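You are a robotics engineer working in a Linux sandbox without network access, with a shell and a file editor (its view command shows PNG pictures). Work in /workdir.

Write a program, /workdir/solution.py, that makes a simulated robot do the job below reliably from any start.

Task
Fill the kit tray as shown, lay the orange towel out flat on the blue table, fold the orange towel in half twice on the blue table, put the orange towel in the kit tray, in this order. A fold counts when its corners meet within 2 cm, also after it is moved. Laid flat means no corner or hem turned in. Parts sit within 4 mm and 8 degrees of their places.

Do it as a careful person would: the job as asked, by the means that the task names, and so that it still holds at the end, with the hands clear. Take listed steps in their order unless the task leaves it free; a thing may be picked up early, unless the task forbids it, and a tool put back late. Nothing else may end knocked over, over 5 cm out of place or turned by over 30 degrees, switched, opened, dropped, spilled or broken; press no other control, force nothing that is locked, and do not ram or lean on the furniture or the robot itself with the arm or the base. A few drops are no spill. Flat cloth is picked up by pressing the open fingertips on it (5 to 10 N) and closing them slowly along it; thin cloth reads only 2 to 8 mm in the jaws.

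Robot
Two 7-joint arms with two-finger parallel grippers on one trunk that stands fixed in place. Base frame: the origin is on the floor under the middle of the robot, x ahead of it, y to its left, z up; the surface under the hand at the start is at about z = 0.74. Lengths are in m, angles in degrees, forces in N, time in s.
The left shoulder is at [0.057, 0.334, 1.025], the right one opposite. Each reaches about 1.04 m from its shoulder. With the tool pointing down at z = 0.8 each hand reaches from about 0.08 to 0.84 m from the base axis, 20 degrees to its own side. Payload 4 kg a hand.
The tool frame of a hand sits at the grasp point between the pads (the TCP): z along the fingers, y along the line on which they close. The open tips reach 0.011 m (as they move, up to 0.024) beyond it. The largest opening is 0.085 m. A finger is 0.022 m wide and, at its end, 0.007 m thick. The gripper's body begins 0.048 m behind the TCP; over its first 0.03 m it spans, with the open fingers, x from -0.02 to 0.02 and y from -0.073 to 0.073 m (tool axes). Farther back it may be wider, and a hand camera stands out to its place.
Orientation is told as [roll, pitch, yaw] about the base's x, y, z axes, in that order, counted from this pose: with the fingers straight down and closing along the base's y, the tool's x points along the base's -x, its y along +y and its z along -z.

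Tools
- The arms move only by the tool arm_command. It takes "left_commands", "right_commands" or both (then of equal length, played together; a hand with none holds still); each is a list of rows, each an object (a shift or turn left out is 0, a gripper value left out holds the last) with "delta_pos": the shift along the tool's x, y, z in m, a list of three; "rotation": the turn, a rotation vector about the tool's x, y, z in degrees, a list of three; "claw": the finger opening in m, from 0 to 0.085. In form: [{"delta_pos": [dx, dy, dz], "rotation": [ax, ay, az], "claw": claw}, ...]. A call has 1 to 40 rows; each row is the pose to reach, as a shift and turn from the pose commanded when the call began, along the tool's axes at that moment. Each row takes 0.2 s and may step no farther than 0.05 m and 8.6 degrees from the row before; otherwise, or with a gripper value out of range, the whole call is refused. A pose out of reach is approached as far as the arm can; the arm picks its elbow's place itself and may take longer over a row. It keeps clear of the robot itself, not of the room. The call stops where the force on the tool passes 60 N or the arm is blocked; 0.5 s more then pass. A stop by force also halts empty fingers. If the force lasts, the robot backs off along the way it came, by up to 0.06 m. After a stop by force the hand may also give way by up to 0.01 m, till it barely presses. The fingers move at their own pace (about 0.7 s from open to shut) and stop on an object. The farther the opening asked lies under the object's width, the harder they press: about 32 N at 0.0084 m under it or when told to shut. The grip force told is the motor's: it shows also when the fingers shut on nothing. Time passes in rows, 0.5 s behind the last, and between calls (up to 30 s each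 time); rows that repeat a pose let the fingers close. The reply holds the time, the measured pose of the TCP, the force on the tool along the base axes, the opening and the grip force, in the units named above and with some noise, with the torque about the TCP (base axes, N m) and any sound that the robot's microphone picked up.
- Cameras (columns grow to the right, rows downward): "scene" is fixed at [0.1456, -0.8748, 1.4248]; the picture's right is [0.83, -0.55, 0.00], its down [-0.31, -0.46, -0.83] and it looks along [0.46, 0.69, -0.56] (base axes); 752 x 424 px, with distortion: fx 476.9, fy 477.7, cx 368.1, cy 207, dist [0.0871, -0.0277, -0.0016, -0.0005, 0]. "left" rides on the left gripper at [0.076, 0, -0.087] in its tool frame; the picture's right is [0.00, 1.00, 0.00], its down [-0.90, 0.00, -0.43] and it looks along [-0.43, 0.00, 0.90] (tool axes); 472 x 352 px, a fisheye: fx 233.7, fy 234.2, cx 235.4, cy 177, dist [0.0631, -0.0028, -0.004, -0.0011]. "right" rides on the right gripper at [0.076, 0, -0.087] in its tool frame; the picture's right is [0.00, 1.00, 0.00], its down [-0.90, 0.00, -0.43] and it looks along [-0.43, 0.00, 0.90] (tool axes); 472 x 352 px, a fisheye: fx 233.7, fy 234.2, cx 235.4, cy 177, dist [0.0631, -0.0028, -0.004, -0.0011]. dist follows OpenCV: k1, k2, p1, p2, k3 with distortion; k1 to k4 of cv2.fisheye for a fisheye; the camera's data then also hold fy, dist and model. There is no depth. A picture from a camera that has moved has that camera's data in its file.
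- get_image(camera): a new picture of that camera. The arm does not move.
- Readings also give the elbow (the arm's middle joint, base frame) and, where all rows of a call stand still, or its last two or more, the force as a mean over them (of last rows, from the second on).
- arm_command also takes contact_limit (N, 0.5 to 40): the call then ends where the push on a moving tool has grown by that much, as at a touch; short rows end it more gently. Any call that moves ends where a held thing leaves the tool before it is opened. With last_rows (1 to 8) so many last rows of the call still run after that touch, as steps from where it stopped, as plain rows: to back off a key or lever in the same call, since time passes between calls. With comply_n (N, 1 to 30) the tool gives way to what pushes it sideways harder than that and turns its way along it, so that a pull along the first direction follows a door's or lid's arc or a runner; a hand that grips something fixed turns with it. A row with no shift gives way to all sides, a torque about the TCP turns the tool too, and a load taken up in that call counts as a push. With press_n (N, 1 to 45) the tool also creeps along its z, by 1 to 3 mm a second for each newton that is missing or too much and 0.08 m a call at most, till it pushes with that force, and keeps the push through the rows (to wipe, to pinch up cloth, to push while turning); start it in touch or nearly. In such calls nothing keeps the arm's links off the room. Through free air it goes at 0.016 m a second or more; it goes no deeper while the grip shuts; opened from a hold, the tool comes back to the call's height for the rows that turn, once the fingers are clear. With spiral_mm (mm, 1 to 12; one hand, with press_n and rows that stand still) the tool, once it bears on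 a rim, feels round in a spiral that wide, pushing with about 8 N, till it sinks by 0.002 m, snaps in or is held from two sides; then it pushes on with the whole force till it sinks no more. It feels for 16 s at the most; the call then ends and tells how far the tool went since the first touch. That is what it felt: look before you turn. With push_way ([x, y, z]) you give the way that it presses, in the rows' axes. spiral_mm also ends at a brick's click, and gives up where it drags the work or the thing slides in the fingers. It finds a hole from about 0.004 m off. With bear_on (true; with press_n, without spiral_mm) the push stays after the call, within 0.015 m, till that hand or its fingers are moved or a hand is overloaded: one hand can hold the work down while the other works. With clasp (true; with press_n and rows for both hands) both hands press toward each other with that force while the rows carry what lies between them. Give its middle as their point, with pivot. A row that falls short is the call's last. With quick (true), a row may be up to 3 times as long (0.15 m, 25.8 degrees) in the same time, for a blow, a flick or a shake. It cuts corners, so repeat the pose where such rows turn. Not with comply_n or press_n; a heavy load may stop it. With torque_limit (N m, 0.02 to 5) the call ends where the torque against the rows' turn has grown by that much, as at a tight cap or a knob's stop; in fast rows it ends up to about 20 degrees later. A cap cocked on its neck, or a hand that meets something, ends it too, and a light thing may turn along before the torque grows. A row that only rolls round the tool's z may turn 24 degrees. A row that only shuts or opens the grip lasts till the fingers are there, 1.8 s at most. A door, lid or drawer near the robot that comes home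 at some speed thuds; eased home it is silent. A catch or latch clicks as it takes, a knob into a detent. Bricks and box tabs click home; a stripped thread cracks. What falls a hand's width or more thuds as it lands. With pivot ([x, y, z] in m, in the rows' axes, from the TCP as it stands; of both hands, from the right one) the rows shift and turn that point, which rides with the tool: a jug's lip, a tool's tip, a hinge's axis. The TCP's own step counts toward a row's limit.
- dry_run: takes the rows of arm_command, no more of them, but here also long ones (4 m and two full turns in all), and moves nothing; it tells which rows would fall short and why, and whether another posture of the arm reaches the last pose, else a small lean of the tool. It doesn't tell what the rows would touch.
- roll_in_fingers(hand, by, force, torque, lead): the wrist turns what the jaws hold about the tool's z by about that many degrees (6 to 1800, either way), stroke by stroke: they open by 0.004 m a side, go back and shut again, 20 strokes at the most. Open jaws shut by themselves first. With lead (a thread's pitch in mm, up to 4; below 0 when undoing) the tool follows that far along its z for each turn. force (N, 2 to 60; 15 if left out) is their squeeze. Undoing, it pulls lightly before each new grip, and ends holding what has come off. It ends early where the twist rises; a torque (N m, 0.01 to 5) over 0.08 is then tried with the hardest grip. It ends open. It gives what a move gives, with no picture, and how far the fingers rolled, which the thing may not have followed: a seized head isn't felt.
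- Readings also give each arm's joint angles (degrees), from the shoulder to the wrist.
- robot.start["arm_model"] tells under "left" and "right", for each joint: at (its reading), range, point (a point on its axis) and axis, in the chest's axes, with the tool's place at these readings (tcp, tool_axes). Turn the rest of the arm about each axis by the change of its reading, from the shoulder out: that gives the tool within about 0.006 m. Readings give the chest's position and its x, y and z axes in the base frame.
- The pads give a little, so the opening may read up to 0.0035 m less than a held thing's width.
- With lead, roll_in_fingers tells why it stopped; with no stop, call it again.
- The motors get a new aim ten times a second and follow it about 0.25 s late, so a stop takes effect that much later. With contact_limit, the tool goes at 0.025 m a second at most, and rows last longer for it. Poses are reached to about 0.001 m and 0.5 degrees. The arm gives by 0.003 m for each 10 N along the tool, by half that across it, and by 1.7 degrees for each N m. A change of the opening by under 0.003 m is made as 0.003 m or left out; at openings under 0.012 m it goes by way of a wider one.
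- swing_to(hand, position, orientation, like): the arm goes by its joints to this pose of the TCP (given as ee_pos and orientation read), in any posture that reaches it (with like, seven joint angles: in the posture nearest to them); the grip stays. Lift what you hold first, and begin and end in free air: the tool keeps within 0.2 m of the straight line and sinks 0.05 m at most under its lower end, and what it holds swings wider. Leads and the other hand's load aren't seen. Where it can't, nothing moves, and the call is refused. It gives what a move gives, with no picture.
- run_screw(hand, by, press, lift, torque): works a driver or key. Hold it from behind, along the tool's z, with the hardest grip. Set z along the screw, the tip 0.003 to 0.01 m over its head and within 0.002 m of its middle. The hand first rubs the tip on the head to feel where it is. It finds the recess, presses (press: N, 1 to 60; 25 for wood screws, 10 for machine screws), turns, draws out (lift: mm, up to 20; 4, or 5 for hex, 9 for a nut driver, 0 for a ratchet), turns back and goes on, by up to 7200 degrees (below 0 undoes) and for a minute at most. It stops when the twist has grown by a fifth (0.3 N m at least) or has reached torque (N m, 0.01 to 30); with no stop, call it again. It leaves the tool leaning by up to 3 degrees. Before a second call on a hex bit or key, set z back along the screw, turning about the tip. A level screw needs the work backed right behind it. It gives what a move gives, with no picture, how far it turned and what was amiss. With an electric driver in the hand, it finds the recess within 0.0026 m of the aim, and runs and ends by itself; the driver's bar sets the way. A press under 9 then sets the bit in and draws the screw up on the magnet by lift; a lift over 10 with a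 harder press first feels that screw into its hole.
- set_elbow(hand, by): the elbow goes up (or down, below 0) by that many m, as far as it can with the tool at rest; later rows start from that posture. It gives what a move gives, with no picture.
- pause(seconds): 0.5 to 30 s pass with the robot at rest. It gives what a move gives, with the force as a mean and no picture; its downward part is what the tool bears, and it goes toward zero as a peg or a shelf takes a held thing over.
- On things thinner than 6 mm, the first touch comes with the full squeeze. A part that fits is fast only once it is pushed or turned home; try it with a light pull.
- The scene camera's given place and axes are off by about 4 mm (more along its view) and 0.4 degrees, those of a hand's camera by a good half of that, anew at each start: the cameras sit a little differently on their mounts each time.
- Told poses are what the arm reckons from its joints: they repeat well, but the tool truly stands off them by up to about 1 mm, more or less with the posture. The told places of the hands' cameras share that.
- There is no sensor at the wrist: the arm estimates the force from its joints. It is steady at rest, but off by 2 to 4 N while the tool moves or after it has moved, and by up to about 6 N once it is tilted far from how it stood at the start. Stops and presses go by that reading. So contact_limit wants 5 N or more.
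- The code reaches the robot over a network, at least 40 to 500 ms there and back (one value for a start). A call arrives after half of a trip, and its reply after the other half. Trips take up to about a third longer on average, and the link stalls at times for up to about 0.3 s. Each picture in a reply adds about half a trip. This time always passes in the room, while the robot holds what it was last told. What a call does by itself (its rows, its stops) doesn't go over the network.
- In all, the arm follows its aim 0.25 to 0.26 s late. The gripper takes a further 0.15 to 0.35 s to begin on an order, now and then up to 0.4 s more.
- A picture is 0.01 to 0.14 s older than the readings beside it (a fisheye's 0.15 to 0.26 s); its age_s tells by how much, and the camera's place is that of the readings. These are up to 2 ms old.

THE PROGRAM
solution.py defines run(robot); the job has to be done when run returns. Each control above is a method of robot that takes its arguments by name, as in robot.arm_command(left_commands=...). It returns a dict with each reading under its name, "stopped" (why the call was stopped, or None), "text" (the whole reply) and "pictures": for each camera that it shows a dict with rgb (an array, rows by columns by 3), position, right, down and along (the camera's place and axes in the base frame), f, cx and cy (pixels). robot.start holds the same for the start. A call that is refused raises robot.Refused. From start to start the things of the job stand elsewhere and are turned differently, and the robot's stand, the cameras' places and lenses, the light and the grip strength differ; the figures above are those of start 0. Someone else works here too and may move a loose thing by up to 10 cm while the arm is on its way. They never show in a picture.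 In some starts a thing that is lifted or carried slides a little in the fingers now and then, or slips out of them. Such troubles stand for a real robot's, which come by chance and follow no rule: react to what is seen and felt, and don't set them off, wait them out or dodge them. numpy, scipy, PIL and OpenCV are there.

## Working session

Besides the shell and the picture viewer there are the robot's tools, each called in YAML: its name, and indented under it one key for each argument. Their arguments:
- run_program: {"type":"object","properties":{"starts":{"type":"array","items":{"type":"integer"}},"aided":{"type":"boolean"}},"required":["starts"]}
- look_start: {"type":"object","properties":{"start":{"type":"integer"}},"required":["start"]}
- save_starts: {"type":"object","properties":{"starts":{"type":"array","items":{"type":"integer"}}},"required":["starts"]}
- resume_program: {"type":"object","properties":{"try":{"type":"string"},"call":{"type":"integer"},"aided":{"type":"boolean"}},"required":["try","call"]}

Start 0 reads:
time: 0.0
left_ee_pos: [0.534, 0.3289, 0.9981]
left_orientation: [-0.1, -0.1, 0.0]
left_contact_force: [0.0, 0.0, 0.0]
left_torque: [0.0, 0.0, 0.0]
left_width: 0.0852
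left_grasp_force: 0.1
left_joint angles: [-38.4, 45.5, -76.8, 82.4, 44.1, 86.0, 143.1]
left_elbow: [0.2849, 0.522, 1.324]
right_ee_pos: [0.4437, -0.121, 1.043]
right_orientation: [0.0, 0.0, 0.0]
right_contact_force: [0.0, 0.0, 0.0]
right_torque: [0.0, 0.0, 0.0]
right_width: 0.0852
right_grasp_force: 0.0
right_joint angles: [4.7, 21.7, -34.7, 84.3, 12.5, 77.9, 139.9]
right_elbow: [0.2119, -0.3239, 1.4169]
chest position: [0.0002, -0.0, 1.0248]
chest axes: [[1.0, 0.0, 0.0], [0.0, 1.0, 0.0], [0.0, 0.0, 1.0]]
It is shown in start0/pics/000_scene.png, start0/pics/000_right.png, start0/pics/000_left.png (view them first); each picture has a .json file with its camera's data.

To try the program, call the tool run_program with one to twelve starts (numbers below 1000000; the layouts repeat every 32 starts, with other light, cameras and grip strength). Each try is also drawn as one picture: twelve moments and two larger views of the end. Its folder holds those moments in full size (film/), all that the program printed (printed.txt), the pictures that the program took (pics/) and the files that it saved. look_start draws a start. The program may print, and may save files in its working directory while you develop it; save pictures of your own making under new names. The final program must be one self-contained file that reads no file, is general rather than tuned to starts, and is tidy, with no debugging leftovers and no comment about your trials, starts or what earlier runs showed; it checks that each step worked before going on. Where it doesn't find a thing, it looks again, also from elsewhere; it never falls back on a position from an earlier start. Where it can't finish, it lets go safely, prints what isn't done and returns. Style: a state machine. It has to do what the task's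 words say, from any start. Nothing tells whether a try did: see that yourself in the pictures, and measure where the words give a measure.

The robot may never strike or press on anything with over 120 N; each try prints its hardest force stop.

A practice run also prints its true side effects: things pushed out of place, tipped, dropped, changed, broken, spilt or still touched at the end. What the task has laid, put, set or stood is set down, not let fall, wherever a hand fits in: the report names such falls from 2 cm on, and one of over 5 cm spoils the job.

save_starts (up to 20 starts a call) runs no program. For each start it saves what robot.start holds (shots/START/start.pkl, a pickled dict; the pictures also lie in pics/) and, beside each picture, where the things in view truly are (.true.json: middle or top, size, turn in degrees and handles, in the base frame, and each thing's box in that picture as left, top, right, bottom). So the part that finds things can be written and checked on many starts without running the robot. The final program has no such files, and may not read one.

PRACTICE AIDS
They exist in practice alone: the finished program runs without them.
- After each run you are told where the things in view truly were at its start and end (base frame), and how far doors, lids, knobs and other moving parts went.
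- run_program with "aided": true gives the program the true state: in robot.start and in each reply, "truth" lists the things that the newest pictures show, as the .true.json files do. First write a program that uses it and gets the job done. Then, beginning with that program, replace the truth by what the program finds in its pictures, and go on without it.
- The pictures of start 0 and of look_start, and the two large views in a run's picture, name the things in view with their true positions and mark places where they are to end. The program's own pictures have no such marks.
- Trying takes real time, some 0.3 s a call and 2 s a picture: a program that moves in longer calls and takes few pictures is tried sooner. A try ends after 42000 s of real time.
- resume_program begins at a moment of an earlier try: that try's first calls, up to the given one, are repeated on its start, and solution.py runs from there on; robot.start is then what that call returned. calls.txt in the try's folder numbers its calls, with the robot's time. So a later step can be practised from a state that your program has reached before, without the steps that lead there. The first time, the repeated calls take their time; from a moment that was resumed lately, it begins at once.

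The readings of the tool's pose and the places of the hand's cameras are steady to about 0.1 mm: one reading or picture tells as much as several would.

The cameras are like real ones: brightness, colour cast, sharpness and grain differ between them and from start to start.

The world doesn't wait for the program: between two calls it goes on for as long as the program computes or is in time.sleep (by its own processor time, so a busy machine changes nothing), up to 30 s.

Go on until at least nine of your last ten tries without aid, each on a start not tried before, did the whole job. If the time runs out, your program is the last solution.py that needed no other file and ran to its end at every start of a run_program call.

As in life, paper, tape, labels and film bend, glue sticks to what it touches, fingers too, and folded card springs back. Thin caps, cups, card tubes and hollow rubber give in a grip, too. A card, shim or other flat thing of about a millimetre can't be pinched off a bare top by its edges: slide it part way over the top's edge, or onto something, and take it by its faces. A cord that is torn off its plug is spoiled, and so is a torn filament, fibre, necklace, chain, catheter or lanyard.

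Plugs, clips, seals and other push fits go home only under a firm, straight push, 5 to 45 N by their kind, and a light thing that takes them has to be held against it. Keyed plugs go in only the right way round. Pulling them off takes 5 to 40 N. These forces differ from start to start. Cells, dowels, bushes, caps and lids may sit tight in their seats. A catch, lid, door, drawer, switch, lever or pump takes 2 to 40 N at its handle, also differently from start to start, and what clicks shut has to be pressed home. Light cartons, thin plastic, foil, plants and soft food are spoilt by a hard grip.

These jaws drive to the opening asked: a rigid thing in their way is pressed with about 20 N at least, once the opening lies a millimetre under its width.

```bash
cd /workdir && ls -laR . | head -50 && cat start0/pics/*.json && nproc && free -g && python3 -c "import cv2, numpy, scipy; print(cv2.__version__, numpy.__version__, scipy.__version__)"
```

```text
.:
total 16
drwxr-xr-x  4 agent agent 4096 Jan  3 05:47 .
drwxr-xr-x 22 root  root  4096 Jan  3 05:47 ..
drwxr-xr-x  2 agent agent 4096 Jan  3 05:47 pics
drwxr-xr-x  3 agent agent 4096 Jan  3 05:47 start0

./pics:
total 8
drwxr-xr-x 2 agent agent 4096 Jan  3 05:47 .
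drwxr-xr-x 4 agent agent 4096 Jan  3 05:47 ..

./start0:
total 12
drwxr-xr-x 3 agent agent 4096 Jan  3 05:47 .
drwxr-xr-x 4 agent agent 4096 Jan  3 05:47 ..
drwxr-xr-x 2 agent agent 4096 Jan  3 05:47 pics

./start0/pics:
total 960
drwxr-xr-x 2 agent agent   4096 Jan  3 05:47 .
drwxr-xr-x 3 agent agent   4096 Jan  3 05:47 ..
-rw-r--r-- 1 agent agent    273 Jan  1  1970 000_left.json
-rw-r--r-- 1 agent agent 229710 Jan  1  1970 000_left.png
-rw-r--r-- 1 agent agent    272 Jan  1  1970 000_right.json
-rw-r--r-- 1 agent agent 248117 Jan  1  1970 000_right.png
-rw-r--r-- 1 agent agent    278 Jan  1  1970 000_scene.json
-rw-r--r-- 1 agent agent 478812 Jan  1  1970 000_scene.png
{"position": [0.4579, 0.3297, 1.084], "right": [0.0007, 1.0, -0.0005], "down": [0.9018, -0.0004, 0.4321], "along": [0.4321, -0.0007, -0.9018], "f": 233.7, "cx": 235.4, "cy": 177.0, "fy": 234.2, "dist": [0.0631, -0.0028, -0.004, -0.0011], "model": "fisheye", "age_s": 0.218}{"position": [0.3684, -0.1219, 1.13], "right": [0.0014, 1.0, -0.0003], "down": [0.9026, -0.0012, 0.4306], "along": [0.4306, -0.0008, -0.9026], "f": 233.7, "cx": 235.4, "cy": 177.0, "fy": 234.2, "dist": [0.0631, -0.0028, -0.004, -0.0011], "model": "fisheye", "age_s": 0.23}{"position": [0.1456, -0.8748, 1.4248], "right": [0.8322, -0.5545, 0.0], "down": [-0.3087, -0.4633, -0.8307], "along": [0.4606, 0.6913, -0.5567], "f": 476.9, "cx": 368.1, "cy": 207.0, "fy": 477.7, "dist": [0.0871, -0.0277, -0.0016, -0.0005, 0], "model": "radial", "age_s": 0.12}2
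               total        used        free      shared  buff/cache   available
Mem:               3           0           3           0           0           3
Swap:              0           0           0
4.12.0 2.3.5 1.16.1
```

View /workdir/start0/pics/000_scene.png

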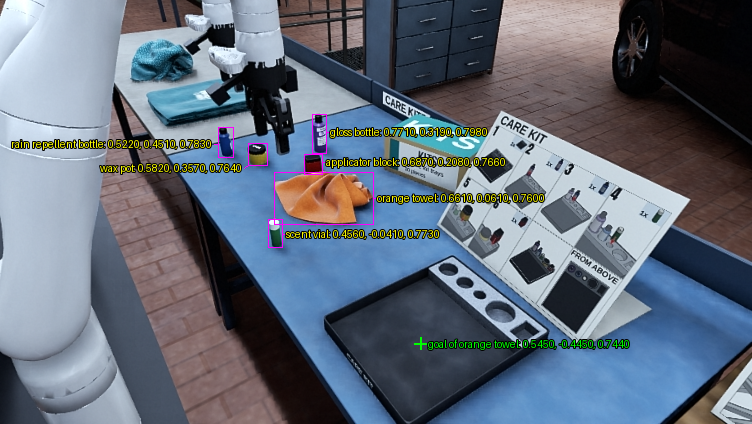

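View /workdir/start0/pics/000_right.png

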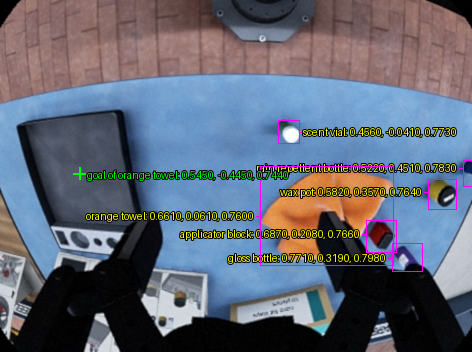

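View /workdir/start0/pics/000_left.png

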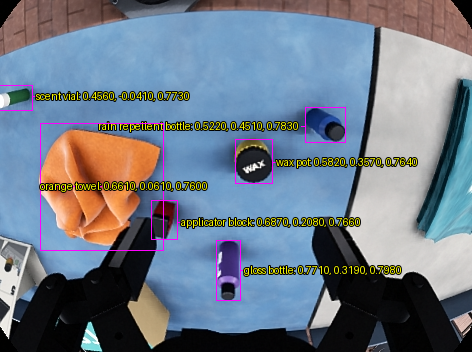

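save_starts:
  starts: [0,1,2,3,4,5,6,7,8,9,10,11,12,13,14,15]

```text
shots/0: start.pkl, pics/000_scene.true.json, pics/000_right.true.json, pics/000_left.true.json
shots/1: start.pkl, pics/000_scene.true.json, pics/000_right.true.json, pics/000_left.true.json
shots/2: start.pkl, pics/000_scene.true.json, pics/000_right.true.json, pics/000_left.true.json
shots/3: start.pkl, pics/000_scene.true.json, pics/000_right.true.json, pics/000_left.true.json
shots/4: start.pkl, pics/000_scene.true.json, pics/000_right.true.json, pics/000_left.true.json
shots/5: start.pkl, pics/000_scene.true.json, pics/000_right.true.json, pics/000_left.true.json
shots/6: start.pkl, pics/000_scene.true.json, pics/000_right.true.json, pics/000_left.true.json
shots/7: start.pkl, pics/000_scene.true.json, pics/000_right.true.json, pics/000_left.true.json
shots/8: start.pkl, pics/000_scene.true.json, pics/000_right.true.json, pics/000_left.true.json
shots/9: start.pkl, pics/000_scene.true.json, pics/000_right.true.json, pics/000_left.true.json
shots/10: start.pkl, pics/000_scene.true.json, pics/000_right.true.json, pics/000_left.true.json
shots/11: start.pkl, pics/000_scene.true.json, pics/000_right.true.json, pics/000_left.true.json
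shots/12: start.pkl, pics/000_scene.true.json, pics/000_right.true.json, pics/000_left.true.json
shots/13: start.pkl, pics/000_scene.true.json, pics/000_right.true.json, pics/000_left.true.json
shots/14: start.pkl, pics/000_scene.true.json, pics/000_right.true.json, pics/000_left.true.json
shots/15: start.pkl, pics/000_scene.true.json, pics/000_right.true.json, pics/000_left.true.json
```

look_start:
  start: 1

```text
time: 0.0
left_ee_pos: [0.4371, 0.1421, 1.0857]
left_orientation: [0.0, 0.0, -0.1]
left_contact_force: [0.0, 0.0, 0.0]
left_torque: [0.0, 0.0, 0.0]
left_width: 0.0851
left_grasp_force: 0.1
left_joint angles: [5.3, 17.4, -29.4, 80.8, 8.4, 83.9, 145.6]
left_elbow: [0.183, 0.3252, 1.427]
right_ee_pos: [0.4885, -0.2391, 1.0365]
right_orientation: [0.1, -0.2, 0.0]
right_contact_force: [0.0, 0.0, 0.0]
right_torque: [0.0, 0.0, 0.0]
right_width: 0.0851
right_grasp_force: 0.0
right_joint angles: [-26.9, 30.8, -63.6, 84.6, 27.7, 81.4, 142.6]
right_elbow: [0.2442, -0.434, 1.3889]
chest position: [-0.0, -0.0, 1.0248]
chest axes: [[1.0, -0.0002, 0.0], [0.0002, 1.0, 0.0], [0.0, 0.0, 1.0]]
pictures: runs/002_start1/pics/000_scene.png, runs/002_start1/pics/000_right.png, runs/002_start1/pics/000_left.png
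```

save_starts:
  starts: [16,17,18,19,20,21,22,23,24,25,26,27,28,29,30,31]

```text
shots/16: start.pkl, pics/000_scene.true.json, pics/000_right.true.json, pics/000_left.true.json
shots/17: start.pkl, pics/000_scene.true.json, pics/000_right.true.json, pics/000_left.true.json
shots/18: start.pkl, pics/000_scene.true.json, pics/000_right.true.json, pics/000_left.true.json
shots/19: start.pkl, pics/000_scene.true.json, pics/000_right.true.json, pics/000_left.true.json
shots/20: start.pkl, pics/000_scene.true.json, pics/000_right.true.json, pics/000_left.true.json
shots/21: start.pkl, pics/000_scene.true.json, pics/000_right.true.json, pics/000_left.true.json
shots/22: start.pkl, pics/000_scene.true.json, pics/000_right.true.json, pics/000_left.true.json
shots/23: start.pkl, pics/000_scene.true.json, pics/000_right.true.json, pics/000_left.true.json
shots/24: start.pkl, pics/000_scene.true.json, pics/000_right.true.json, pics/000_left.true.json
shots/25: start.pkl, pics/000_scene.true.json, pics/000_right.true.json, pics/000_left.true.json
shots/26: start.pkl, pics/000_scene.true.json, pics/000_right.true.json, pics/000_left.true.json
shots/27: start.pkl, pics/000_scene.true.json, pics/000_right.true.json, pics/000_left.true.json
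shots/28: start.pkl, pics/000_scene.true.json, pics/000_right.true.json, pics/000_left.true.json
shots/29: start.pkl, pics/000_scene.true.json, pics/000_right.true.json, pics/000_left.true.json
shots/30: start.pkl, pics/000_scene.true.json, pics/000_right.true.json, pics/000_left.true.json
shots/31: start.pkl, pics/000_scene.true.json, pics/000_right.true.json, pics/000_left.true.json
```

```bash
cd /workdir && ls -R shots/0 && cat shots/0/pics/000_scene.true.json && echo && python3 -c "
import pickle
d=pickle.load(open('shots/0/start.pkl','rb'))
for k,v in d.items():
    if k=='pictures':
        for c,p in v.items():
            print(c,{kk:(vv.shape if kk=='rgb' else vv) for kk,vv in p.items()})
    else: print(k,v)
"
```

```text
shots/0:
pics
start.pkl

shots/0/pics:
000_left.json
000_left.png
000_left.true.json
000_right.json
000_right.png
000_right.true.json
000_scene.json
000_scene.png
000_scene.true.json
{"time_s": 0.0, "things": [{"name": "gloss bottle", "centre": [0.771, 0.319, 0.798], "size": [0.038, 0.038, 0.117], "yaw": 16.0, "tilt": 0, "foot_top_z": [0.74, 0.857], "box": [312, 114, 326, 153]}, {"name": "rain repellent bottle", "centre": [0.522, 0.451, 0.783], "size": [0.032, 0.032, 0.086], "yaw": 104.0, "tilt": 0, "foot_top_z": [0.74, 0.826], "box": [218, 127, 233, 157]}, {"name": "scent vial", "centre": [0.456, -0.041, 0.773], "size": [0.022, 0.022, 0.066], "yaw": 102.0, "tilt": 0, "foot_top_z": [0.74, 0.806], "box": [268, 219, 282, 247]}, {"name": "wax pot", "centre": [0.582, 0.357, 0.764], "size": [0.052, 0.052, 0.048], "yaw": 113.0, "tilt": 0, "foot_top_z": [0.74, 0.788], "box": [248, 143, 267, 165]}, {"name": "applicator block", "centre": [0.687, 0.208, 0.766], "size": [0.028, 0.042, 0.052], "yaw": -104.0, "tilt": 0, "foot_top_z": [0.74, 0.792], "box":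 [304, 154, 322, 174]}, {"name": "orange towel", "centre": [0.661, 0.061, 0.76], "corners": [[0.759, 0.086, 0.747], [0.568, 0.214, 0.743], [0.531, 0.047, 0.743], [0.653, -0.071, 0.743]], "top_z": 0.816, "own_corners": [[0.711, 0.133, 0.743], [0.746, -0.009, 0.748], [0.653, -0.071, 0.743], [0.568, 0.214, 0.743]], "lies_open": 0.36, "box": [274, 172, 373, 224]}, {"name": "blue table", "top": [0.744, -0.11, 0.74], "size": [1.28, 0.728], "yaw": -90.0}, {"name": "kit tray", "top": [0.545, -0.445, 0.744], "size": [0.242, 0.24], "yaw": -90.0}]}
stopped None
text time: 0.0
left_ee_pos: [0.534, 0.3289, 0.9981]
left_orientation: [-0.1, -0.1, 0.0]
left_contact_force: [0.0, 0.0, 0.0]
left_torque: [0.0, 0.0, 0.0]
left_width: 0.0852
left_grasp_force: 0.1
left_joint angles: [-38.4, 45.5, -76.8, 82.4, 44.1, 86.0, 143.1]
left_elbow: [0.2849, 0.522, 1.324]
right_ee_pos: [0.4437, -0.121, 1.043]
right_orientation: [0.0, 0.0, 0.0]
right_contact_force: [0.0, 0.0, 0.0]
right_torque: [0.0, 0.0, 0.0]
right_width: 0.0852
right_grasp_force: 0.0
right_joint angles: [4.7, 21.7, -34.7, 84.3, 12.5, 77.9, 139.9]
right_elbow: [0.2119, -0.3239, 1.4169]
chest position: [0.0002, -0.0, 1.0248]
chest axes: [[1.0, 0.0, 0.0], [0.0, 1.0, 0.0], [0.0, 0.0, 1.0]]
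time 0.0
left_ee_pos [0.534, 0.3289, 0.9981]
left_orientation [-0.1, -0.1, 0.0]
left_contact_force [0.0, 0.0, 0.0]
left_torque [0.0, 0.0, 0.0]
left_width 0.0852
left_grasp_force 0.1
left_joint angles [-38.4, 45.5, -76.8, 82.4, 44.1, 86.0, 143.1]
left_elbow [0.2849, 0.522, 1.324]
right_ee_pos [0.4437, -0.121, 1.043]
right_orientation [0.0, 0.0, 0.0]
right_contact_force [0.0, 0.0, 0.0]
right_torque [0.0, 0.0, 0.0]
right_width 0.0852
right_grasp_force 0.0
right_joint angles [4.7, 21.7, -34.7, 84.3, 12.5, 77.9, 139.9]
right_elbow [0.2119, -0.3239, 1.4169]
chest position [0.0002, -0.0, 1.0248]
chest axes [[1.0, 0.0, 0.0], [0.0, 1.0, 0.0], [0.0, 0.0, 1.0]]
scene {'position': array([ 0.1456, -0.8748,  1.4248]), 'right': array([ 0.8322, -0.5545,  0.    ]), 'down': array([-0.3087, -0.4633, -0.8307]), 'along': array([ 0.4606,  0.6913, -0.5567]), 'f': 476.9, 'cx': 368.1, 'cy': 207.0, 'fy': 477.7, 'dist': array([ 0.0871, -0.0277, -0.0016, -0.0005,  0.    ]), 'model': 'radial', 'age_s': 0.12, 'rgb': (424, 752, 3)}
right {'position': array([ 0.3684, -0.1219,  1.13  ]), 'right': array([ 1.4e-03,  1.0e+00, -3.0e-04]), 'down': array([ 0.9026, -0.0012,  0.4306]), 'along': array([ 4.306e-01, -8.000e-04, -9.026e-01]), 'f': 233.7, 'cx': 235.4, 'cy': 177.0, 'fy': 234.2, 'dist': array([ 0.0631, -0.0028, -0.004 , -0.0011]), 'model': 'fisheye', 'age_s': 0.23, 'rgb': (352, 472, 3)}
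left {'position': array([0.4579, 0.3297, 1.084 ]), 'right': array([ 7.e-04,  1.e+00, -5.e-04]), 'down': array([ 9.018e-01, -4.000e-04,  4.321e-01]), 'along': array([ 4.321e-01, -7.000e-04, -9.018e-01]), 'f': 233.7, 'cx': 235.4, 'cy': 177.0, 'fy': 234.2, 'dist': array([ 0.0631, -0.0028, -0.004 , -0.0011]), 'model': 'fisheye', 'age_s': 0.218, 'rgb': (352, 472, 3)}
arm_model {'left': {'at': [-38.41, 45.48, -76.85, 82.35, 44.12, 86.02, 143.06], 'range': [[-175.0, 175.0], [-126.0, 126.0], [-175.0, 175.0], [2.0, 145.0], [-175.0, 175.0], [-117.0, 117.0], [-175.0, 175.0]], 'point': [[0.06, 0.33, -0.1284], [0.0567, 0.3342, 0.0], [0.1702, 0.4324, 0.1475], [0.2853, 0.5217, 0.2994], [0.4491, 0.393, 0.2898], [0.5335, 0.3294, 0.2826], [0.5337, 0.3291, 0.1152]], 'axis': [[0.0, 0.0, -1.0], [-0.6212, 0.7836, 0.0], [0.5587, 0.443, 0.7011], [0.3937, 0.6025, -0.6943], [0.7978, -0.5991, -0.0675], [0.6005, 0.7996, 0.0004], [0.0018, -0.0009, -1.0]], 'slides': [False, False, False, False, False, False, False], 'tcp': [0.5339, 0.329, -0.0269], 'tool_axes': [[-1.0, -0.0006, -0.0018], [-0.0006, 1.0, -0.0009], [0.0018, -0.0009, -1.0]]}, 'right': {'at': [4.67, 21.72, -34.73, 84.25, 12.48, 77.9, 139.88], 'range': [[-175.0, 175.0], [-126.0, 126.0], [-175.0, 175.0], [2.0, 145.0], [-175.0, 175.0], [-117.0, 117.0], [-175.0, 175.0]], 'point': [[0.06, -0.33, -0.1284], [0.0604, -0.3354, 0.0], [0.1386, -0.3354, 0.1954], [0.2124, -0.3241, 0.3922], [0.3645, -0.1879, 0.3499], [0.4436, -0.121, 0.3277], [0.4436, -0.1209, 0.1602]], 'axis': [[0.0, 0.0, 1.0], [-0.0814, 0.9967, 0.0], [-0.3689, -0.0301, -0.929], [-0.5943, 0.7761, 0.2109], [-0.748, -0.6298, 0.2096], [-0.6441, 0.7649, -0.0004], [-0.0003, 0.0003, 1.0]], 'slides': [False, False, False, False, False, False, False], 'tcp': [0.4436, -0.121, 0.0182], 'tool_axes':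 [[-1.0, 0.0003, -0.0003], [0.0003, 1.0, -0.0003], [0.0003, -0.0003, -1.0]]}}
```

View /workdir/runs/002_start1/pics/000_scene.png

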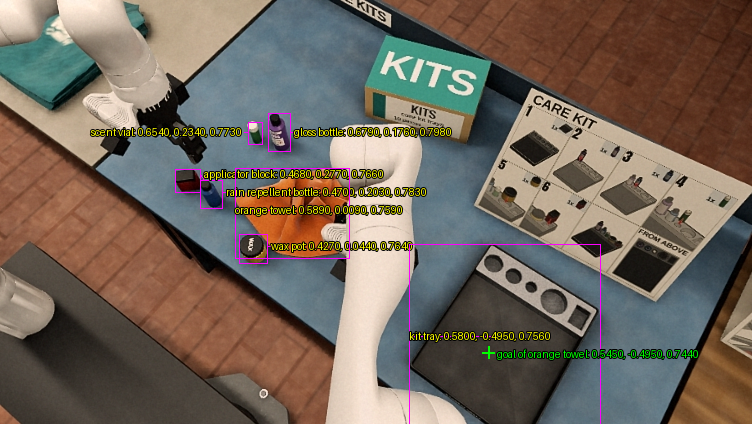

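```bash
cd /workdir && python3 -c "
import json,pickle,numpy as np
for s in range(32):
    d=pickle.load(open(f'shots/{s}/start.pkl','rb'))
    th={}
    for c in ['scene','left','right']:
        for t in json.load(open(f'shots/{s}/pics/000_{c}.true.json'))['things']:
            th[t['name']+('_top' if 'top' in t else '')]=t
    p=d['pictures']['scene']
    print('==',s,'cam',p['position'],p['along'],p['f'],p['rgb'].shape,'L',d['left_ee_pos'],'R',d['right_ee_pos'],d['chest position'], d['pictures']['left']['f'],d['pictures']['left']['rgb'].shape, d['pictures']['left'].get('model'))
    for k,t in th.items():
        print('   ',k,t.get('centre',t.get('top')),t.get('size'),t.get('yaw'),t.get('tilt',''),t.get('lies_open',''),t.get('top_z',''))
" > /tmp/all.txt; head -150 /tmp/all.txt; grep == /tmp/all.txt
```

```text
== 0 cam [ 0.1456 -0.8748  1.4248] [ 0.4606  0.6913 -0.5567] 476.9 (424, 752, 3) L [0.534, 0.3289, 0.9981] R [0.4437, -0.121, 1.043] [0.0002, -0.0, 1.0248] 233.7 (352, 472, 3) fisheye
    gloss bottle [0.771, 0.319, 0.798] [0.038, 0.038, 0.117] 16.0 0  
    rain repellent bottle [0.522, 0.451, 0.783] [0.032, 0.032, 0.086] 104.0 0  
    scent vial [0.456, -0.041, 0.773] [0.022, 0.022, 0.066] 102.0 0  
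    wax pot [0.582, 0.357, 0.764] [0.052, 0.052, 0.048] 113.0 0  
    applicator block [0.687, 0.208, 0.766] [0.028, 0.042, 0.052] -104.0 0  
    orange towel [0.661, 0.061, 0.76] None None  0.36 0.816
    blue table_top [0.744, -0.11, 0.74] [1.28, 0.728] -90.0   
    kit tray_top [0.545, -0.445, 0.744] [0.242, 0.24] -90.0   
== 1 cam [ 0.2141 -0.4346  1.9002] [ 0.3523  0.2576 -0.8997] 557.7 (424, 752, 3) L [0.4371, 0.1421, 1.0857] R [0.4885, -0.2391, 1.0365] [-0.0, -0.0, 1.0248] 233.7 (352, 472, 3) fisheye
    gloss bottle [0.679, 0.176, 0.798] [0.038, 0.038, 0.117] -85.0 0  
    rain repellent bottle [0.47, 0.203, 0.783] [0.032, 0.032, 0.086] 141.0 0  
    scent vial [0.654, 0.234, 0.773] [0.022, 0.022, 0.066] 0.0 0  
    wax pot [0.427, 0.044, 0.764] [0.052, 0.052, 0.048] -146.0 0  
    applicator block [0.468, 0.277, 0.766] [0.028, 0.042, 0.052] 45.0 0  
    orange towel [0.589, 0.009, 0.759] None None  0.37 0.818
    blue table_top [0.744, -0.16, 0.74] [1.28, 0.728] -90.0   
    kit tray_top [0.545, -0.495, 0.744] [0.242, 0.24] -90.0   
    kit tray [0.58, -0.495, 0.756] [0.252, 0.32, 0.032] -90.0 0  
== 2 cam [ 0.6669 -0.2403  1.6532] [-0.0904  0.6625 -0.7436] 483.8 (424, 752, 3) L [0.2076, 0.7818, 1.01] R [0.3687, 0.0731, 0.9752] [0.0001, 0.0003, 1.025] 233.7 (352, 472, 3) fisheye
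    gloss bottle [0.215, 0.9, 0.798] [0.038, 0.038, 0.117] 161.0 0  
    rain repellent bottle [0.469, 0.489, 0.783] [0.032, 0.032, 0.086] -78.0 0  
    scent vial [0.322, 0.701, 0.773] [0.022, 0.022, 0.066] 36.0 0  
    wax pot [0.195, 0.57, 0.764] [0.052, 0.052, 0.048] -96.0 0  
    applicator block [0.245, 0.761, 0.766] [0.028, 0.042, 0.052] 176.0 0  
    orange towel [0.495, 0.636, 0.76] None None  0.34 0.815
    blue table_top [0.674, 0.59, 0.74] [1.28, 0.728] -45.0   
    kit tray_top [0.771, 0.212, 0.744] [0.242, 0.24] -45.0   
== 3 cam [ 0.0514 -1.0515  1.7943] [ 0.3848  0.6317 -0.6729] 573.3 (424, 752, 3) L [0.4845, 0.2454, 1.05] R [0.4307, -0.1587, 1.062] [0.0002, 0.0, 1.0248] 233.7 (352, 472, 3) fisheye
    gloss bottle [0.447, 0.126, 0.798] [0.038, 0.038, 0.117] 71.0 0  
    rain repellent bottle [0.419, 0.006, 0.783] [0.032, 0.032, 0.086] 79.0 0  
    scent vial [0.717, 0.179, 0.773] [0.022, 0.022, 0.066] -66.0 0  
    wax pot [0.499, 0.312, 0.764] [0.052, 0.052, 0.048] 93.0 0  
    applicator block [0.456, 0.218, 0.766] [0.028, 0.042, 0.052] -31.0 0  
    orange towel [0.59, 0.073, 0.76] None None  0.35 0.815
    blue table_top [0.744, -0.11, 0.74] [1.28, 0.728] -90.0   
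    kit tray_top [0.545, -0.445, 0.744] [0.242, 0.24] -90.0   
== 4 cam [0.2658 0.6254 1.7265] [ 0.3307 -0.5338 -0.7782] 422.4 (424, 752, 3) L [0.4546, 0.2978, 1.0673] R [0.5293, -0.1231, 1.0201] [0.0, 0.0, 1.0246] 233.7 (352, 472, 3) fisheye
    gloss bottle [0.597, 0.397, 0.798] [0.038, 0.038, 0.117] 3.0 0  
    rain repellent bottle [0.498, 0.238, 0.783] [0.032, 0.032, 0.086] 148.0 0  
    scent vial [0.601, 0.303, 0.773] [0.022, 0.022, 0.066] 68.0 0  
    wax pot [0.727, 0.473, 0.764] [0.052, 0.052, 0.048] 43.0 0  
    applicator block [0.527, 0.39, 0.766] [0.028, 0.042, 0.052] 10.0 0  
    orange towel [0.73, 0.123, 0.76] None None  0.34 0.816
    blue table_top [0.794, -0.06, 0.74] [1.28, 0.728] -90.0   
    kit tray_top [0.595, -0.395, 0.744] [0.242, 0.24] -90.0   
    kit tray [0.63, -0.395, 0.756] [0.252, 0.32, 0.032] -90.0 0  
== 5 cam [ 0.4487 -0.9242  1.4616] [ 0.2118  0.7825 -0.5855] 484.6 (424, 752, 3) L [0.5447, 0.3854, 1.0285] R [0.4466, -0.1096, 1.0914] [-0.0001, -0.0, 1.0249] 233.7 (352, 472, 3) fisheye
    gloss bottle [0.48, 0.34, 0.798] [0.038, 0.038, 0.117] 25.0 0  
    rain repellent bottle [0.743, 0.313, 0.783] [0.032, 0.032, 0.086] 75.0 0  
    scent vial [0.49, 0.25, 0.773] [0.022, 0.022, 0.066] -20.0 0  
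    wax pot [0.689, 0.423, 0.764] [0.052, 0.052, 0.048] -15.0 0  
    applicator block [0.74, 0.513, 0.766] [0.028, 0.042, 0.052] 105.0 0  
    orange towel [0.692, 0.166, 0.76] None None  0.35 0.813
    blue table_top [0.794, -0.01, 0.74] [1.28, 0.728] -90.0   
    kit tray_top [0.595, -0.345, 0.744] [0.242, 0.24] -90.0   
== 6 cam [ 0.0716 -1.314   1.6034] [ 0.4041  0.758  -0.512 ] 573.3 (424, 752, 3) L [0.4926, 0.2296, 1.0364] R [0.4362, -0.1465, 1.0745] [0.0001, 0.0, 1.0248] 233.7 (352, 472, 3) fisheye
    gloss bottle [0.622, 0.216, 0.798] [0.038, 0.038, 0.117] -87.0 0  
    rain repellent bottle [0.456, 0.188, 0.783] [0.032, 0.032, 0.086] 14.0 0  
    scent vial [0.698, 0.316, 0.773] [0.022, 0.022, 0.066] -123.0 0  
    wax pot [0.479, 0.0, 0.764] [0.052, 0.052, 0.048] -100.0 0  
    applicator block [0.493, 0.34, 0.766] [0.028, 0.042, 0.052] -6.0 0  
    orange towel [0.682, -0.016, 0.759] None None  0.36 0.816
    blue table_top [0.794, -0.16, 0.74] [1.28, 0.728] -90.0   
    kit tray_top [0.595, -0.495, 0.744] [0.242, 0.24] -90.0   
== 7 cam [ 0.231  -0.0386  1.9325] [ 0.2852  0.1418 -0.9479] 515.8 (424, 752, 3) L [0.551, 0.3888, 1.0046] R [0.4533, -0.0744, 1.0329] [0.0, -0.0002, 1.0248] 233.7 (352, 472, 3) fisheye
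    gloss bottle [0.492, 0.543, 0.798] [0.038, 0.038, 0.117] 161.0 0  
    rain repellent bottle [0.408, 0.286, 0.783] [0.032, 0.032, 0.086] -151.0 0  
    scent vial [0.593, 0.424, 0.773] [0.022, 0.022, 0.066] -108.0 0  
    wax pot [0.502, 0.434, 0.764] [0.052, 0.052, 0.048] -179.0 0  
    applicator block [0.453, 0.138, 0.766] [0.028, 0.042, 0.052] -88.0 0  
    orange towel [0.667, 0.198, 0.76] None None  0.36 0.815
    blue table_top [0.744, -0.01, 0.74] [1.28, 0.728] -90.0   
    kit tray_top [0.545, -0.345, 0.744] [0.242, 0.24] -90.0   
    kit tray [0.58, -0.345, 0.756] [0.252, 0.32, 0.032] -90.0 0  
== 8 cam [ 0.2311 -0.9074  1.3984] [ 0.3348  0.7561 -0.5623] 472.3 (424, 752, 3) L [0.5012, 0.2104, 1.0254] R [0.4426, -0.1244, 1.096] [-0.0001, 0.0001, 1.0248] 233.7 (352, 472, 3) fisheye
    gloss bottle [0.502, 0.279, 0.798] [0.038, 0.038, 0.117] 49.0 0  
    rain repellent bottle [0.43, 0.351, 0.783] [0.032, 0.032, 0.086] 128.0 0  
    scent vial [0.435, -0.001, 0.773] [0.022, 0.022, 0.066] -130.0 0  
    wax pot [0.428, 0.185, 0.764] [0.052, 0.052, 0.048] 45.0 0  
    applicator block [0.713, 0.226, 0.766] [0.028, 0.042, 0.052] -174.0 0  
    orange towel [0.647, 0.055, 0.76] None None  0.35 0.816
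    blue table_top [0.744, -0.11, 0.74] [1.28, 0.728] -90.0   
    kit tray_top [0.545, -0.445, 0.744] [0.242, 0.24] -90.0   
== 9 cam [0.4643 0.6843 1.7259] [ 0.0151 -0.5941 -0.8042] 389.6 (424, 752, 3) L [0.5009, 0.2111, 1.0537] R [0.4314, -0.16, 1.0898] [0.0001, -0.0002, 1.0248] 233.7 (352, 472, 3) fisheye
    gloss bottle [0.555, 0.437, 0.798] [0.038, 0.038, 0.117] -23.0 0  
    rain repellent bottle [0.452, 0.219, 0.783] [0.032, 0.032, 0.086] -95.0 0  
    scent vial [0.448, 0.324, 0.773] [0.022, 0.022, 0.066] 136.0 0  
    wax pot [0.416, 0.029, 0.764] [0.052, 0.052, 0.048] 95.0 0  
    applicator block [0.647, 0.226, 0.766] [0.028, 0.042, 0.052] -175.0 0  
    orange towel [0.628, 0.052, 0.76] None None  0.35 0.818
    blue table_top [0.744, -0.11, 0.74] [1.28, 0.728] -90.0   
    kit tray_top [0.545, -0.445, 0.744] [0.242, 0.24] -90.0   
== 10 cam [ 0.402  -0.9748  1.5265] [ 0.2288  0.7505 -0.62  ] 489.4 (424, 752, 3) L [0.4692, 0.2725, 1.0495] R [0.4355, -0.1501, 1.064] [-0.0001, -0.0, 1.0249] 233.7 (352, 472, 3) fisheye
    gloss bottle [0.575, 0.289, 0.798] [0.038, 0.038, 0.117] 34.0 0  
    rain repellent bottle [0.742, 0.259, 0.783] [0.032, 0.032, 0.086] -32.0 0  
    scent vial [0.631, 0.483, 0.773] [0.022, 0.022, 0.066] -137.0 0  
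    wax pot [0.436, 0.161, 0.764] [0.052, 0.052, 0.048] -6.0 0  
    applicator block [0.596, 0.36, 0.766] [0.028, 0.042, 0.052] -67.0 0  
    orange towel [0.673, 0.144, 0.76] None None  0.34 0.815
    blue table_top [0.744, -0.06, 0.74] [1.28, 0.728] -90.0   
    kit tray_top [0.545, -0.395, 0.744] [0.242, 0.24] -90.0   
    kit tray [0.58, -0.395, 0.756] [0.252, 0.32, 0.032] -90.0 0  
== 11 cam [0.2891 0.7271 1.6186] [ 0.2688 -0.6346 -0.7246] 450.6 (424, 752, 3) L [0.4719, 0.271, 1.0662] R [0.4419, -0.1277, 1.0668] [0.0, -0.0, 1.0247] 233.7 (352, 472, 3) fisheye
    gloss bottle [0.476, 0.16, 0.798] [0.038, 0.038, 0.117] -176.0 0  
    rain repellent bottle [0.718, 0.434, 0.783] [0.032, 0.032, 0.086] -135.0 0  
    scent vial [0.625, 0.462, 0.773] [0.022, 0.022, 0.066] -76.0 0  
    wax pot [0.52, 0.34, 0.764] [0.052, 0.052, 0.048] -53.0 0  
    applicator block [0.517, 0.249, 0.766] [0.028, 0.042, 0.052] -134.0 0  
    orange towel [0.679, 0.124, 0.76] None None  0.36 0.817
    blue table_top [0.794, -0.06, 0.74] [1.28, 0.728] -90.0   
    kit tray_top [0.595, -0.395, 0.744] [0.242, 0.24] -90.0   
== 12 cam [ 0.5485 -0.9628  1.6454] [ 0.1761  0.688  -0.704 ] 467.2 (424, 752, 3) L [0.3032, 0.5797, 1.0657] R [0.4993, -0.2143, 1.0492] [0.0001, 0.0001, 1.0249] 233.7 (352, 472, 3) fisheye
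    gloss bottle [0.583, 0.283, 0.798] [0.038, 0.038, 0.117] 81.0 0  
    rain repellent bottle [0.732, 0.223, 0.783] [0.032, 0.032, 0.086] 79.0 0  
    scent vial [0.554, 0.095, 0.773] [0.022, 0.022, 0.066] -8.0 0  
    wax pot [0.506, 0.17, 0.764] [0.052, 0.052, 0.048] 90.0 0  
    applicator block [0.761, 0.288, 0.766] [0.028, 0.042, 0.052] 90.0 0  
    orange towel [0.767, 0.047, 0.76] None None  0.35 0.814
    blue table_top [0.844, -0.11, 0.74] [1.28, 0.728] -90.0   
    kit tray_top [0.645, -0.445, 0.744] [0.242, 0.24] -90.0   
    kit tray [0.68, -0.445, 0.756] [0.252, 0.32, 0.032] -90.0 0  
== 13 cam [ 0.117  -1.0704  1.7696] [ 0.382   0.6804 -0.6254] 573.3 (424, 752, 3) L [0.5285, 0.3368, 1.0117] R [0.53, -0.1168, 1.0146] [-0.0003, -0.0001, 1.0248] 233.7 (352, 472, 3) fisheye
    gloss bottle [0.512, 0.421, 0.798] [0.038, 0.038, 0.117] -148.0 0  
    rain repellent bottle [0.579, 0.377, 0.783] [0.032, 0.032, 0.086] -33.0 0  
    scent vial [0.576, 0.486, 0.773] [0.022, 0.022, 0.066] -163.0 0  
    wax pot [0.519, 0.204, 0.764] [0.052, 0.052, 0.048] 9.0 0  
    applicator block [0.66, 0.535, 0.766] [0.028, 0.042, 0.052] 7.0 0  
    orange towel [0.747, 0.222, 0.761] None None  0.35 0.82
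    blue table_top [0.844, -0.01, 0.74] [1.28, 0.728] -90.0   
    kit tray_top [0.645, -0.345, 0.744] [0.242, 0.24] -90.0   
    kit tray [0.68, -0.345, 0.756] [0.252, 0.32, 0.032] -90.0 0  
== 14 cam [ 0.0438 -1.197   1.589 ] [ 0.4159  0.7366 -0.5332] 573.3 (424, 752, 3) L [0.4293, 0.1654, 1.0597] R [0.4362, -0.1462, 1.0772] [-0.0, 0.0001, 1.025] 233.7 (352, 472, 3) fisheye
    gloss bottle [0.485, -0.045, 0.798] [0.038, 0.038, 0.117] -96.0 0  
    rain repellent bottle [0.72, 0.401, 0.783] [0.032, 0.032, 0.086] 45.0 0  
    scent vial [0.511, 0.31, 0.773] [0.022, 0.022, 0.066] 19.0 0  
    wax pot [0.674, 0.282, 0.764] [0.052, 0.052, 0.048] 23.0 0  
    applicator block [0.603, 0.214, 0.766] [0.028, 0.042, 0.052] -167.0 0  
    orange towel [0.634, 0.036, 0.76] None None  0.35 0.817
    blue table_top [0.744, -0.11, 0.74] [1.28, 0.728] -90.0   
    kit tray_top [0.545, -0.445, 0.744] [0.242, 0.24] -90.0   
== 15 cam [ 0.1428 -0.7485  1.6732] [ 0.4837  0.5016 -0.7172] 550.5 (424, 752, 3) L [0.479, 0.2564, 1.0505] R [0.4517, -0.0859, 1.0704] [0.0, 0.0002, 1.0248] 233.7 (352, 472, 3) fisheye
    gloss bottle [0.513, 0.045, 0.798] [0.038, 0.038, 0.117] 87.0 0  
    rain repellent bottle [0.501, 0.458, 0.783] [0.032, 0.032, 0.086] -32.0 0  
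    scent vial [0.589, 0.422, 0.773] [0.022, 0.022, 0.066] -170.0 0  
    wax pot [0.491, 0.214, 0.764] [0.052, 0.052, 0.048] 89.0 0  
    applicator block [0.698, 0.484, 0.766] [0.028, 0.042, 0.052] -35.0 0  
    orange towel [0.671, 0.072, 0.76] None None  0.36 0.815
    blue table_top [0.794, -0.06, 0.74] [1.28, 0.728] -90.0   
    kit tray_top [0.595, -0.395, 0.744] [0.242, 0.24] -90.0   
== 0 cam [ 0.1456 -0.8748  1.4248] [ 0.4606  0.6913 -0.5567] 476.9 (424, 752, 3) L [0.534, 0.3289, 0.9981] R [0.4437, -0.121, 1.043] [0.0002, -0.0, 1.0248] 233.7 (352, 472, 3) fisheye
== 1 cam [ 0.2141 -0.4346  1.9002] [ 0.3523  0.2576 -0.8997] 557.7 (424, 752, 3) L [0.4371, 0.1421, 1.0857] R [0.4885, -0.2391, 1.0365] [-0.0, -0.0, 1.0248] 233.7 (352, 472, 3) fisheye
== 2 cam [ 0.6669 -0.2403  1.6532] [-0.0904  0.6625 -0.7436] 483.8 (424, 752, 3) L [0.2076, 0.7818, 1.01] R [0.3687, 0.0731, 0.9752] [0.0001, 0.0003, 1.025] 233.7 (352, 472, 3) fisheye
== 3 cam [ 0.0514 -1.0515  1.7943] [ 0.3848  0.6317 -0.6729] 573.3 (424, 752, 3) L [0.4845, 0.2454, 1.05] R [0.4307, -0.1587, 1.062] [0.0002, 0.0, 1.0248] 233.7 (352, 472, 3) fisheye
== 4 cam [0.2658 0.6254 1.7265] [ 0.3307 -0.5338 -0.7782] 422.4 (424, 752, 3) L [0.4546, 0.2978, 1.0673] R [0.5293, -0.1231, 1.0201] [0.0, 0.0, 1.0246] 233.7 (352, 472, 3) fisheye
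== 5 cam [ 0.4487 -0.9242  1.4616] [ 0.2118  0.7825 -0.5855] 484.6 (424, 752, 3) L [0.5447, 0.3854, 1.0285] R [0.4466, -0.1096, 1.0914] [-0.0001, -0.0, 1.0249] 233.7 (352, 472, 3) fisheye
== 6 cam [ 0.0716 -1.314   1.6034] [ 0.4041  0.758  -0.512 ] 573.3 (424, 752, 3) L [0.4926, 0.2296, 1.0364] R [0.4362, -0.1465, 1.0745] [0.0001, 0.0, 1.0248] 233.7 (352, 472, 3) fisheye
== 7 cam [ 0.231  -0.0386  1.9325] [ 0.2852  0.1418 -0.9479] 515.8 (424, 752, 3) L [0.551, 0.3888, 1.0046] R [0.4533, -0.0744, 1.0329] [0.0, -0.0002, 1.0248] 233.7 (352, 472, 3) fisheye
== 8 cam [ 0.2311 -0.9074  1.3984] [ 0.3348  0.7561 -0.5623] 472.3 (424, 752, 3) L [0.5012, 0.2104, 1.0254] R [0.4426, -0.1244, 1.096] [-0.0001, 0.0001, 1.0248] 233.7 (352, 472, 3) fisheye
== 9 cam [0.4643 0.6843 1.7259] [ 0.0151 -0.5941 -0.8042] 389.6 (424, 752, 3) L [0.5009, 0.2111, 1.0537] R [0.4314, -0.16, 1.0898] [0.0001, -0.0002, 1.0248] 233.7 (352, 472, 3) fisheye
== 10 cam [ 0.402  -0.9748  1.5265] [ 0.2288  0.7505 -0.62  ] 489.4 (424, 752, 3) L [0.4692, 0.2725, 1.0495] R [0.4355, -0.1501, 1.064] [-0.0001, -0.0, 1.0249] 233.7 (352, 472, 3) fisheye
== 11 cam [0.2891 0.7271 1.6186] [ 0.2688 -0.6346 -0.7246] 450.6 (424, 752, 3) L [0.4719, 0.271, 1.0662] R [0.4419, -0.1277, 1.0668] [0.0, -0.0, 1.0247] 233.7 (352, 472, 3) fisheye
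== 12 cam [ 0.5485 -0.9628  1.6454] [ 0.1761  0.688  -0.704 ] 467.2 (424, 752, 3) L [0.3032, 0.5797, 1.0657] R [0.4993, -0.2143, 1.0492] [0.0001, 0.0001, 1.0249] 233.7 (352, 472, 3) fisheye
== 13 cam [ 0.117  -1.0704  1.7696] [ 0.382   0.6804 -0.6254] 573.3 (424, 752, 3) L [0.5285, 0.3368, 1.0117] R [0.53, -0.1168, 1.0146] [-0.0003, -0.0001, 1.0248] 233.7 (352, 472, 3) fisheye
== 14 cam [ 0.0438 -1.197   1.589 ] [ 0.4159  0.7366 -0.5332] 573.3 (424, 752, 3) L [0.4293, 0.1654, 1.0597] R [0.4362, -0.1462, 1.0772] [-0.0, 0.0001, 1.025] 233.7 (352, 472, 3) fisheye
== 15 cam [ 0.1428 -0.7485  1.6732] [ 0.4837  0.5016 -0.7172] 550.5 (424, 752, 3) L [0.479, 0.2564, 1.0505] R [0.4517, -0.0859, 1.0704] [0.0, 0.0002, 1.0248] 233.7 (352, 472, 3) fisheye
== 16 cam [0.2314 1.2166 1.609 ] [ 0.2467 -0.8001 -0.5467] 573.3 (424, 752, 3) L [0.5153, 0.3568, 1.0477] R [0.453, -0.0782, 1.0324] [0.0, -0.0, 1.0248] 233.7 (352, 472, 3) fisheye
== 17 cam [-0.091  -0.6483  1.6708] [ 0.5689  0.4482 -0.6895] 487.4 (424, 752, 3) L [0.3128, 0.571, 1.1052] R [0.5044, -0.2023, 1.0167] [0.0001, 0.0, 1.0248] 233.7 (352, 472, 3) fisheye
== 18 cam [ 0.324  -1.1309  1.4869] [ 0.3189  0.7407 -0.5914] 495.9 (424, 752, 3) L [0.5247, 0.1408, 1.0212] R [0.4859, -0.2442, 1.0305] [-0.0, -0.0, 1.0247] 233.7 (352, 472, 3) fisheye
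== 19 cam [ 0.1834 -1.0412  1.7591] [ 0.3456  0.6784 -0.6483] 573.3 (424, 752, 3) L [0.5412, 0.3587, 0.9985] R [0.4531, -0.0794, 1.0256] [-0.0, -0.0, 1.0247] 233.7 (352, 472, 3) fisheye
== 20 cam [ 0.397  -1.2255  1.7469] [ 0.1992  0.7557 -0.6239] 573.3 (424, 752, 3) L [0.5342, 0.3655, 1.0181] R [0.426, -0.1719, 1.0703] [-0.0001, -0.0002, 1.0248] 233.7 (352, 472, 3) fisheye
== 21 cam [-0.0564  0.7775  1.4643] [ 0.5507 -0.6098 -0.5699] 550.4 (424, 752, 3) L [0.5077, 0.4248, 1.0622] R [0.535, -0.0953, 0.9986] [-0.0001, 0.0001, 1.0249] 233.7 (352, 472, 3) fisheye
== 22 cam [ 0.3312 -1.0529  1.8734] [ 0.1905  0.6579 -0.7286] 573.3 (424, 752, 3) L [0.3937, 0.2383, 1.1048] R [0.4472, -0.1077, 1.055] [-0.0001, 0.0, 1.0247] 233.7 (352, 472, 3) fisheye
== 23 cam [ 0.0919 -0.8485  1.4237] [ 0.5324  0.6339 -0.5609] 510.8 (424, 752, 3) L [0.4606, 0.2888, 1.0976] R [0.4391, -0.1359, 1.0955] [0.0, -0.0, 1.0248] 233.7 (352, 472, 3) fisheye
== 24 cam [ 0.3098 -1.1275  1.8467] [ 0.2018  0.6835 -0.7015] 573.3 (424, 752, 3) L [0.4623, 0.2856, 1.0294] R [0.4425, -0.1222, 1.095] [0.0001, -0.0002, 1.0251] 233.7 (352, 472, 3) fisheye
== 25 cam [-0.1131  0.954   2.1764] [ 0.35   -0.5931 -0.7251] 573.3 (424, 752, 3) L [0.479, 0.2561, 1.0734] R [0.4855, -0.2448, 1.0542] [-0.0, -0.0, 1.0248] 233.7 (352, 472, 3) fisheye
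== 26 cam [0.0211 0.9763 2.1531] [ 0.3319 -0.6003 -0.7276] 573.3 (424, 752, 3) L [0.5136, 0.2814, 1.0457] R [0.4984, -0.2175, 1.0636] [-0.0001, -0.0001, 1.0249] 233.7 (352, 472, 3) fisheye
== 27 cam [ 0.3617 -0.7445  1.6328] [ 0.2826  0.591  -0.7556] 430.1 (424, 752, 3) L [0.4716, 0.2708, 1.0706] R [0.4503, -0.0922, 1.0498] [-0.0, -0.0001, 1.0248] 233.7 (352, 472, 3) fisheye
== 28 cam [ 0.2101 -0.8366  1.6286] [ 0.4156  0.5632 -0.7142] 502.1 (424, 752, 3) L [0.5192, 0.2795, 1.0008] R [0.4406, -0.1315, 1.0394] [0.0001, 0.0001, 1.0249] 233.7 (352, 472, 3) fisheye
== 29 cam [ 0.122  -0.9578  1.4499] [ 0.455   0.6897 -0.5632] 527.5 (424, 752, 3) L [0.4808, 0.2524, 1.0088] R [0.4328, -0.1561, 1.0644] [-0.0001, 0.0003, 1.0247] 233.7 (352, 472, 3) fisheye
== 30 cam [ 0.22   -1.5298  1.9379] [ 0.253   0.7661 -0.5908] 573.3 (424, 752, 3) L [0.4919, 0.2303, 1.0166] R [0.4325, -0.156, 1.0717] [0.0001, -0.0001, 1.0248] 233.7 (352, 472, 3) fisheye
== 31 cam [0.0377 0.7586 1.9568] [ 0.3106 -0.5852 -0.7491] 553.4 (424, 752, 3) L [0.4096, 0.2091, 1.0905] R [0.4853, -0.2439, 1.001] [0.0001, -0.0001, 1.0247] 233.7 (352, 472, 3) fisheye
```

```bash
cd /workdir && mkdir -p view && python3 -c "
import cv2,numpy as np
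for g in range(4):
    ims=[]
    for s in range(g*8,g*8+8):
        im=cv2.imread(f'shots/{s}/pics/000_scene.png'); im=cv2.resize(im,(752,424)); cv2.putText(im,str(s),(10,30),0,1,(0,255,255),2); ims.append(im)
    cv2.imwrite(f'view/scenes{g}.png',np.vstack([np.hstack(ims[i:i+2]) for i in range(0,8,2)]))
"
```

```text
(no output)
```

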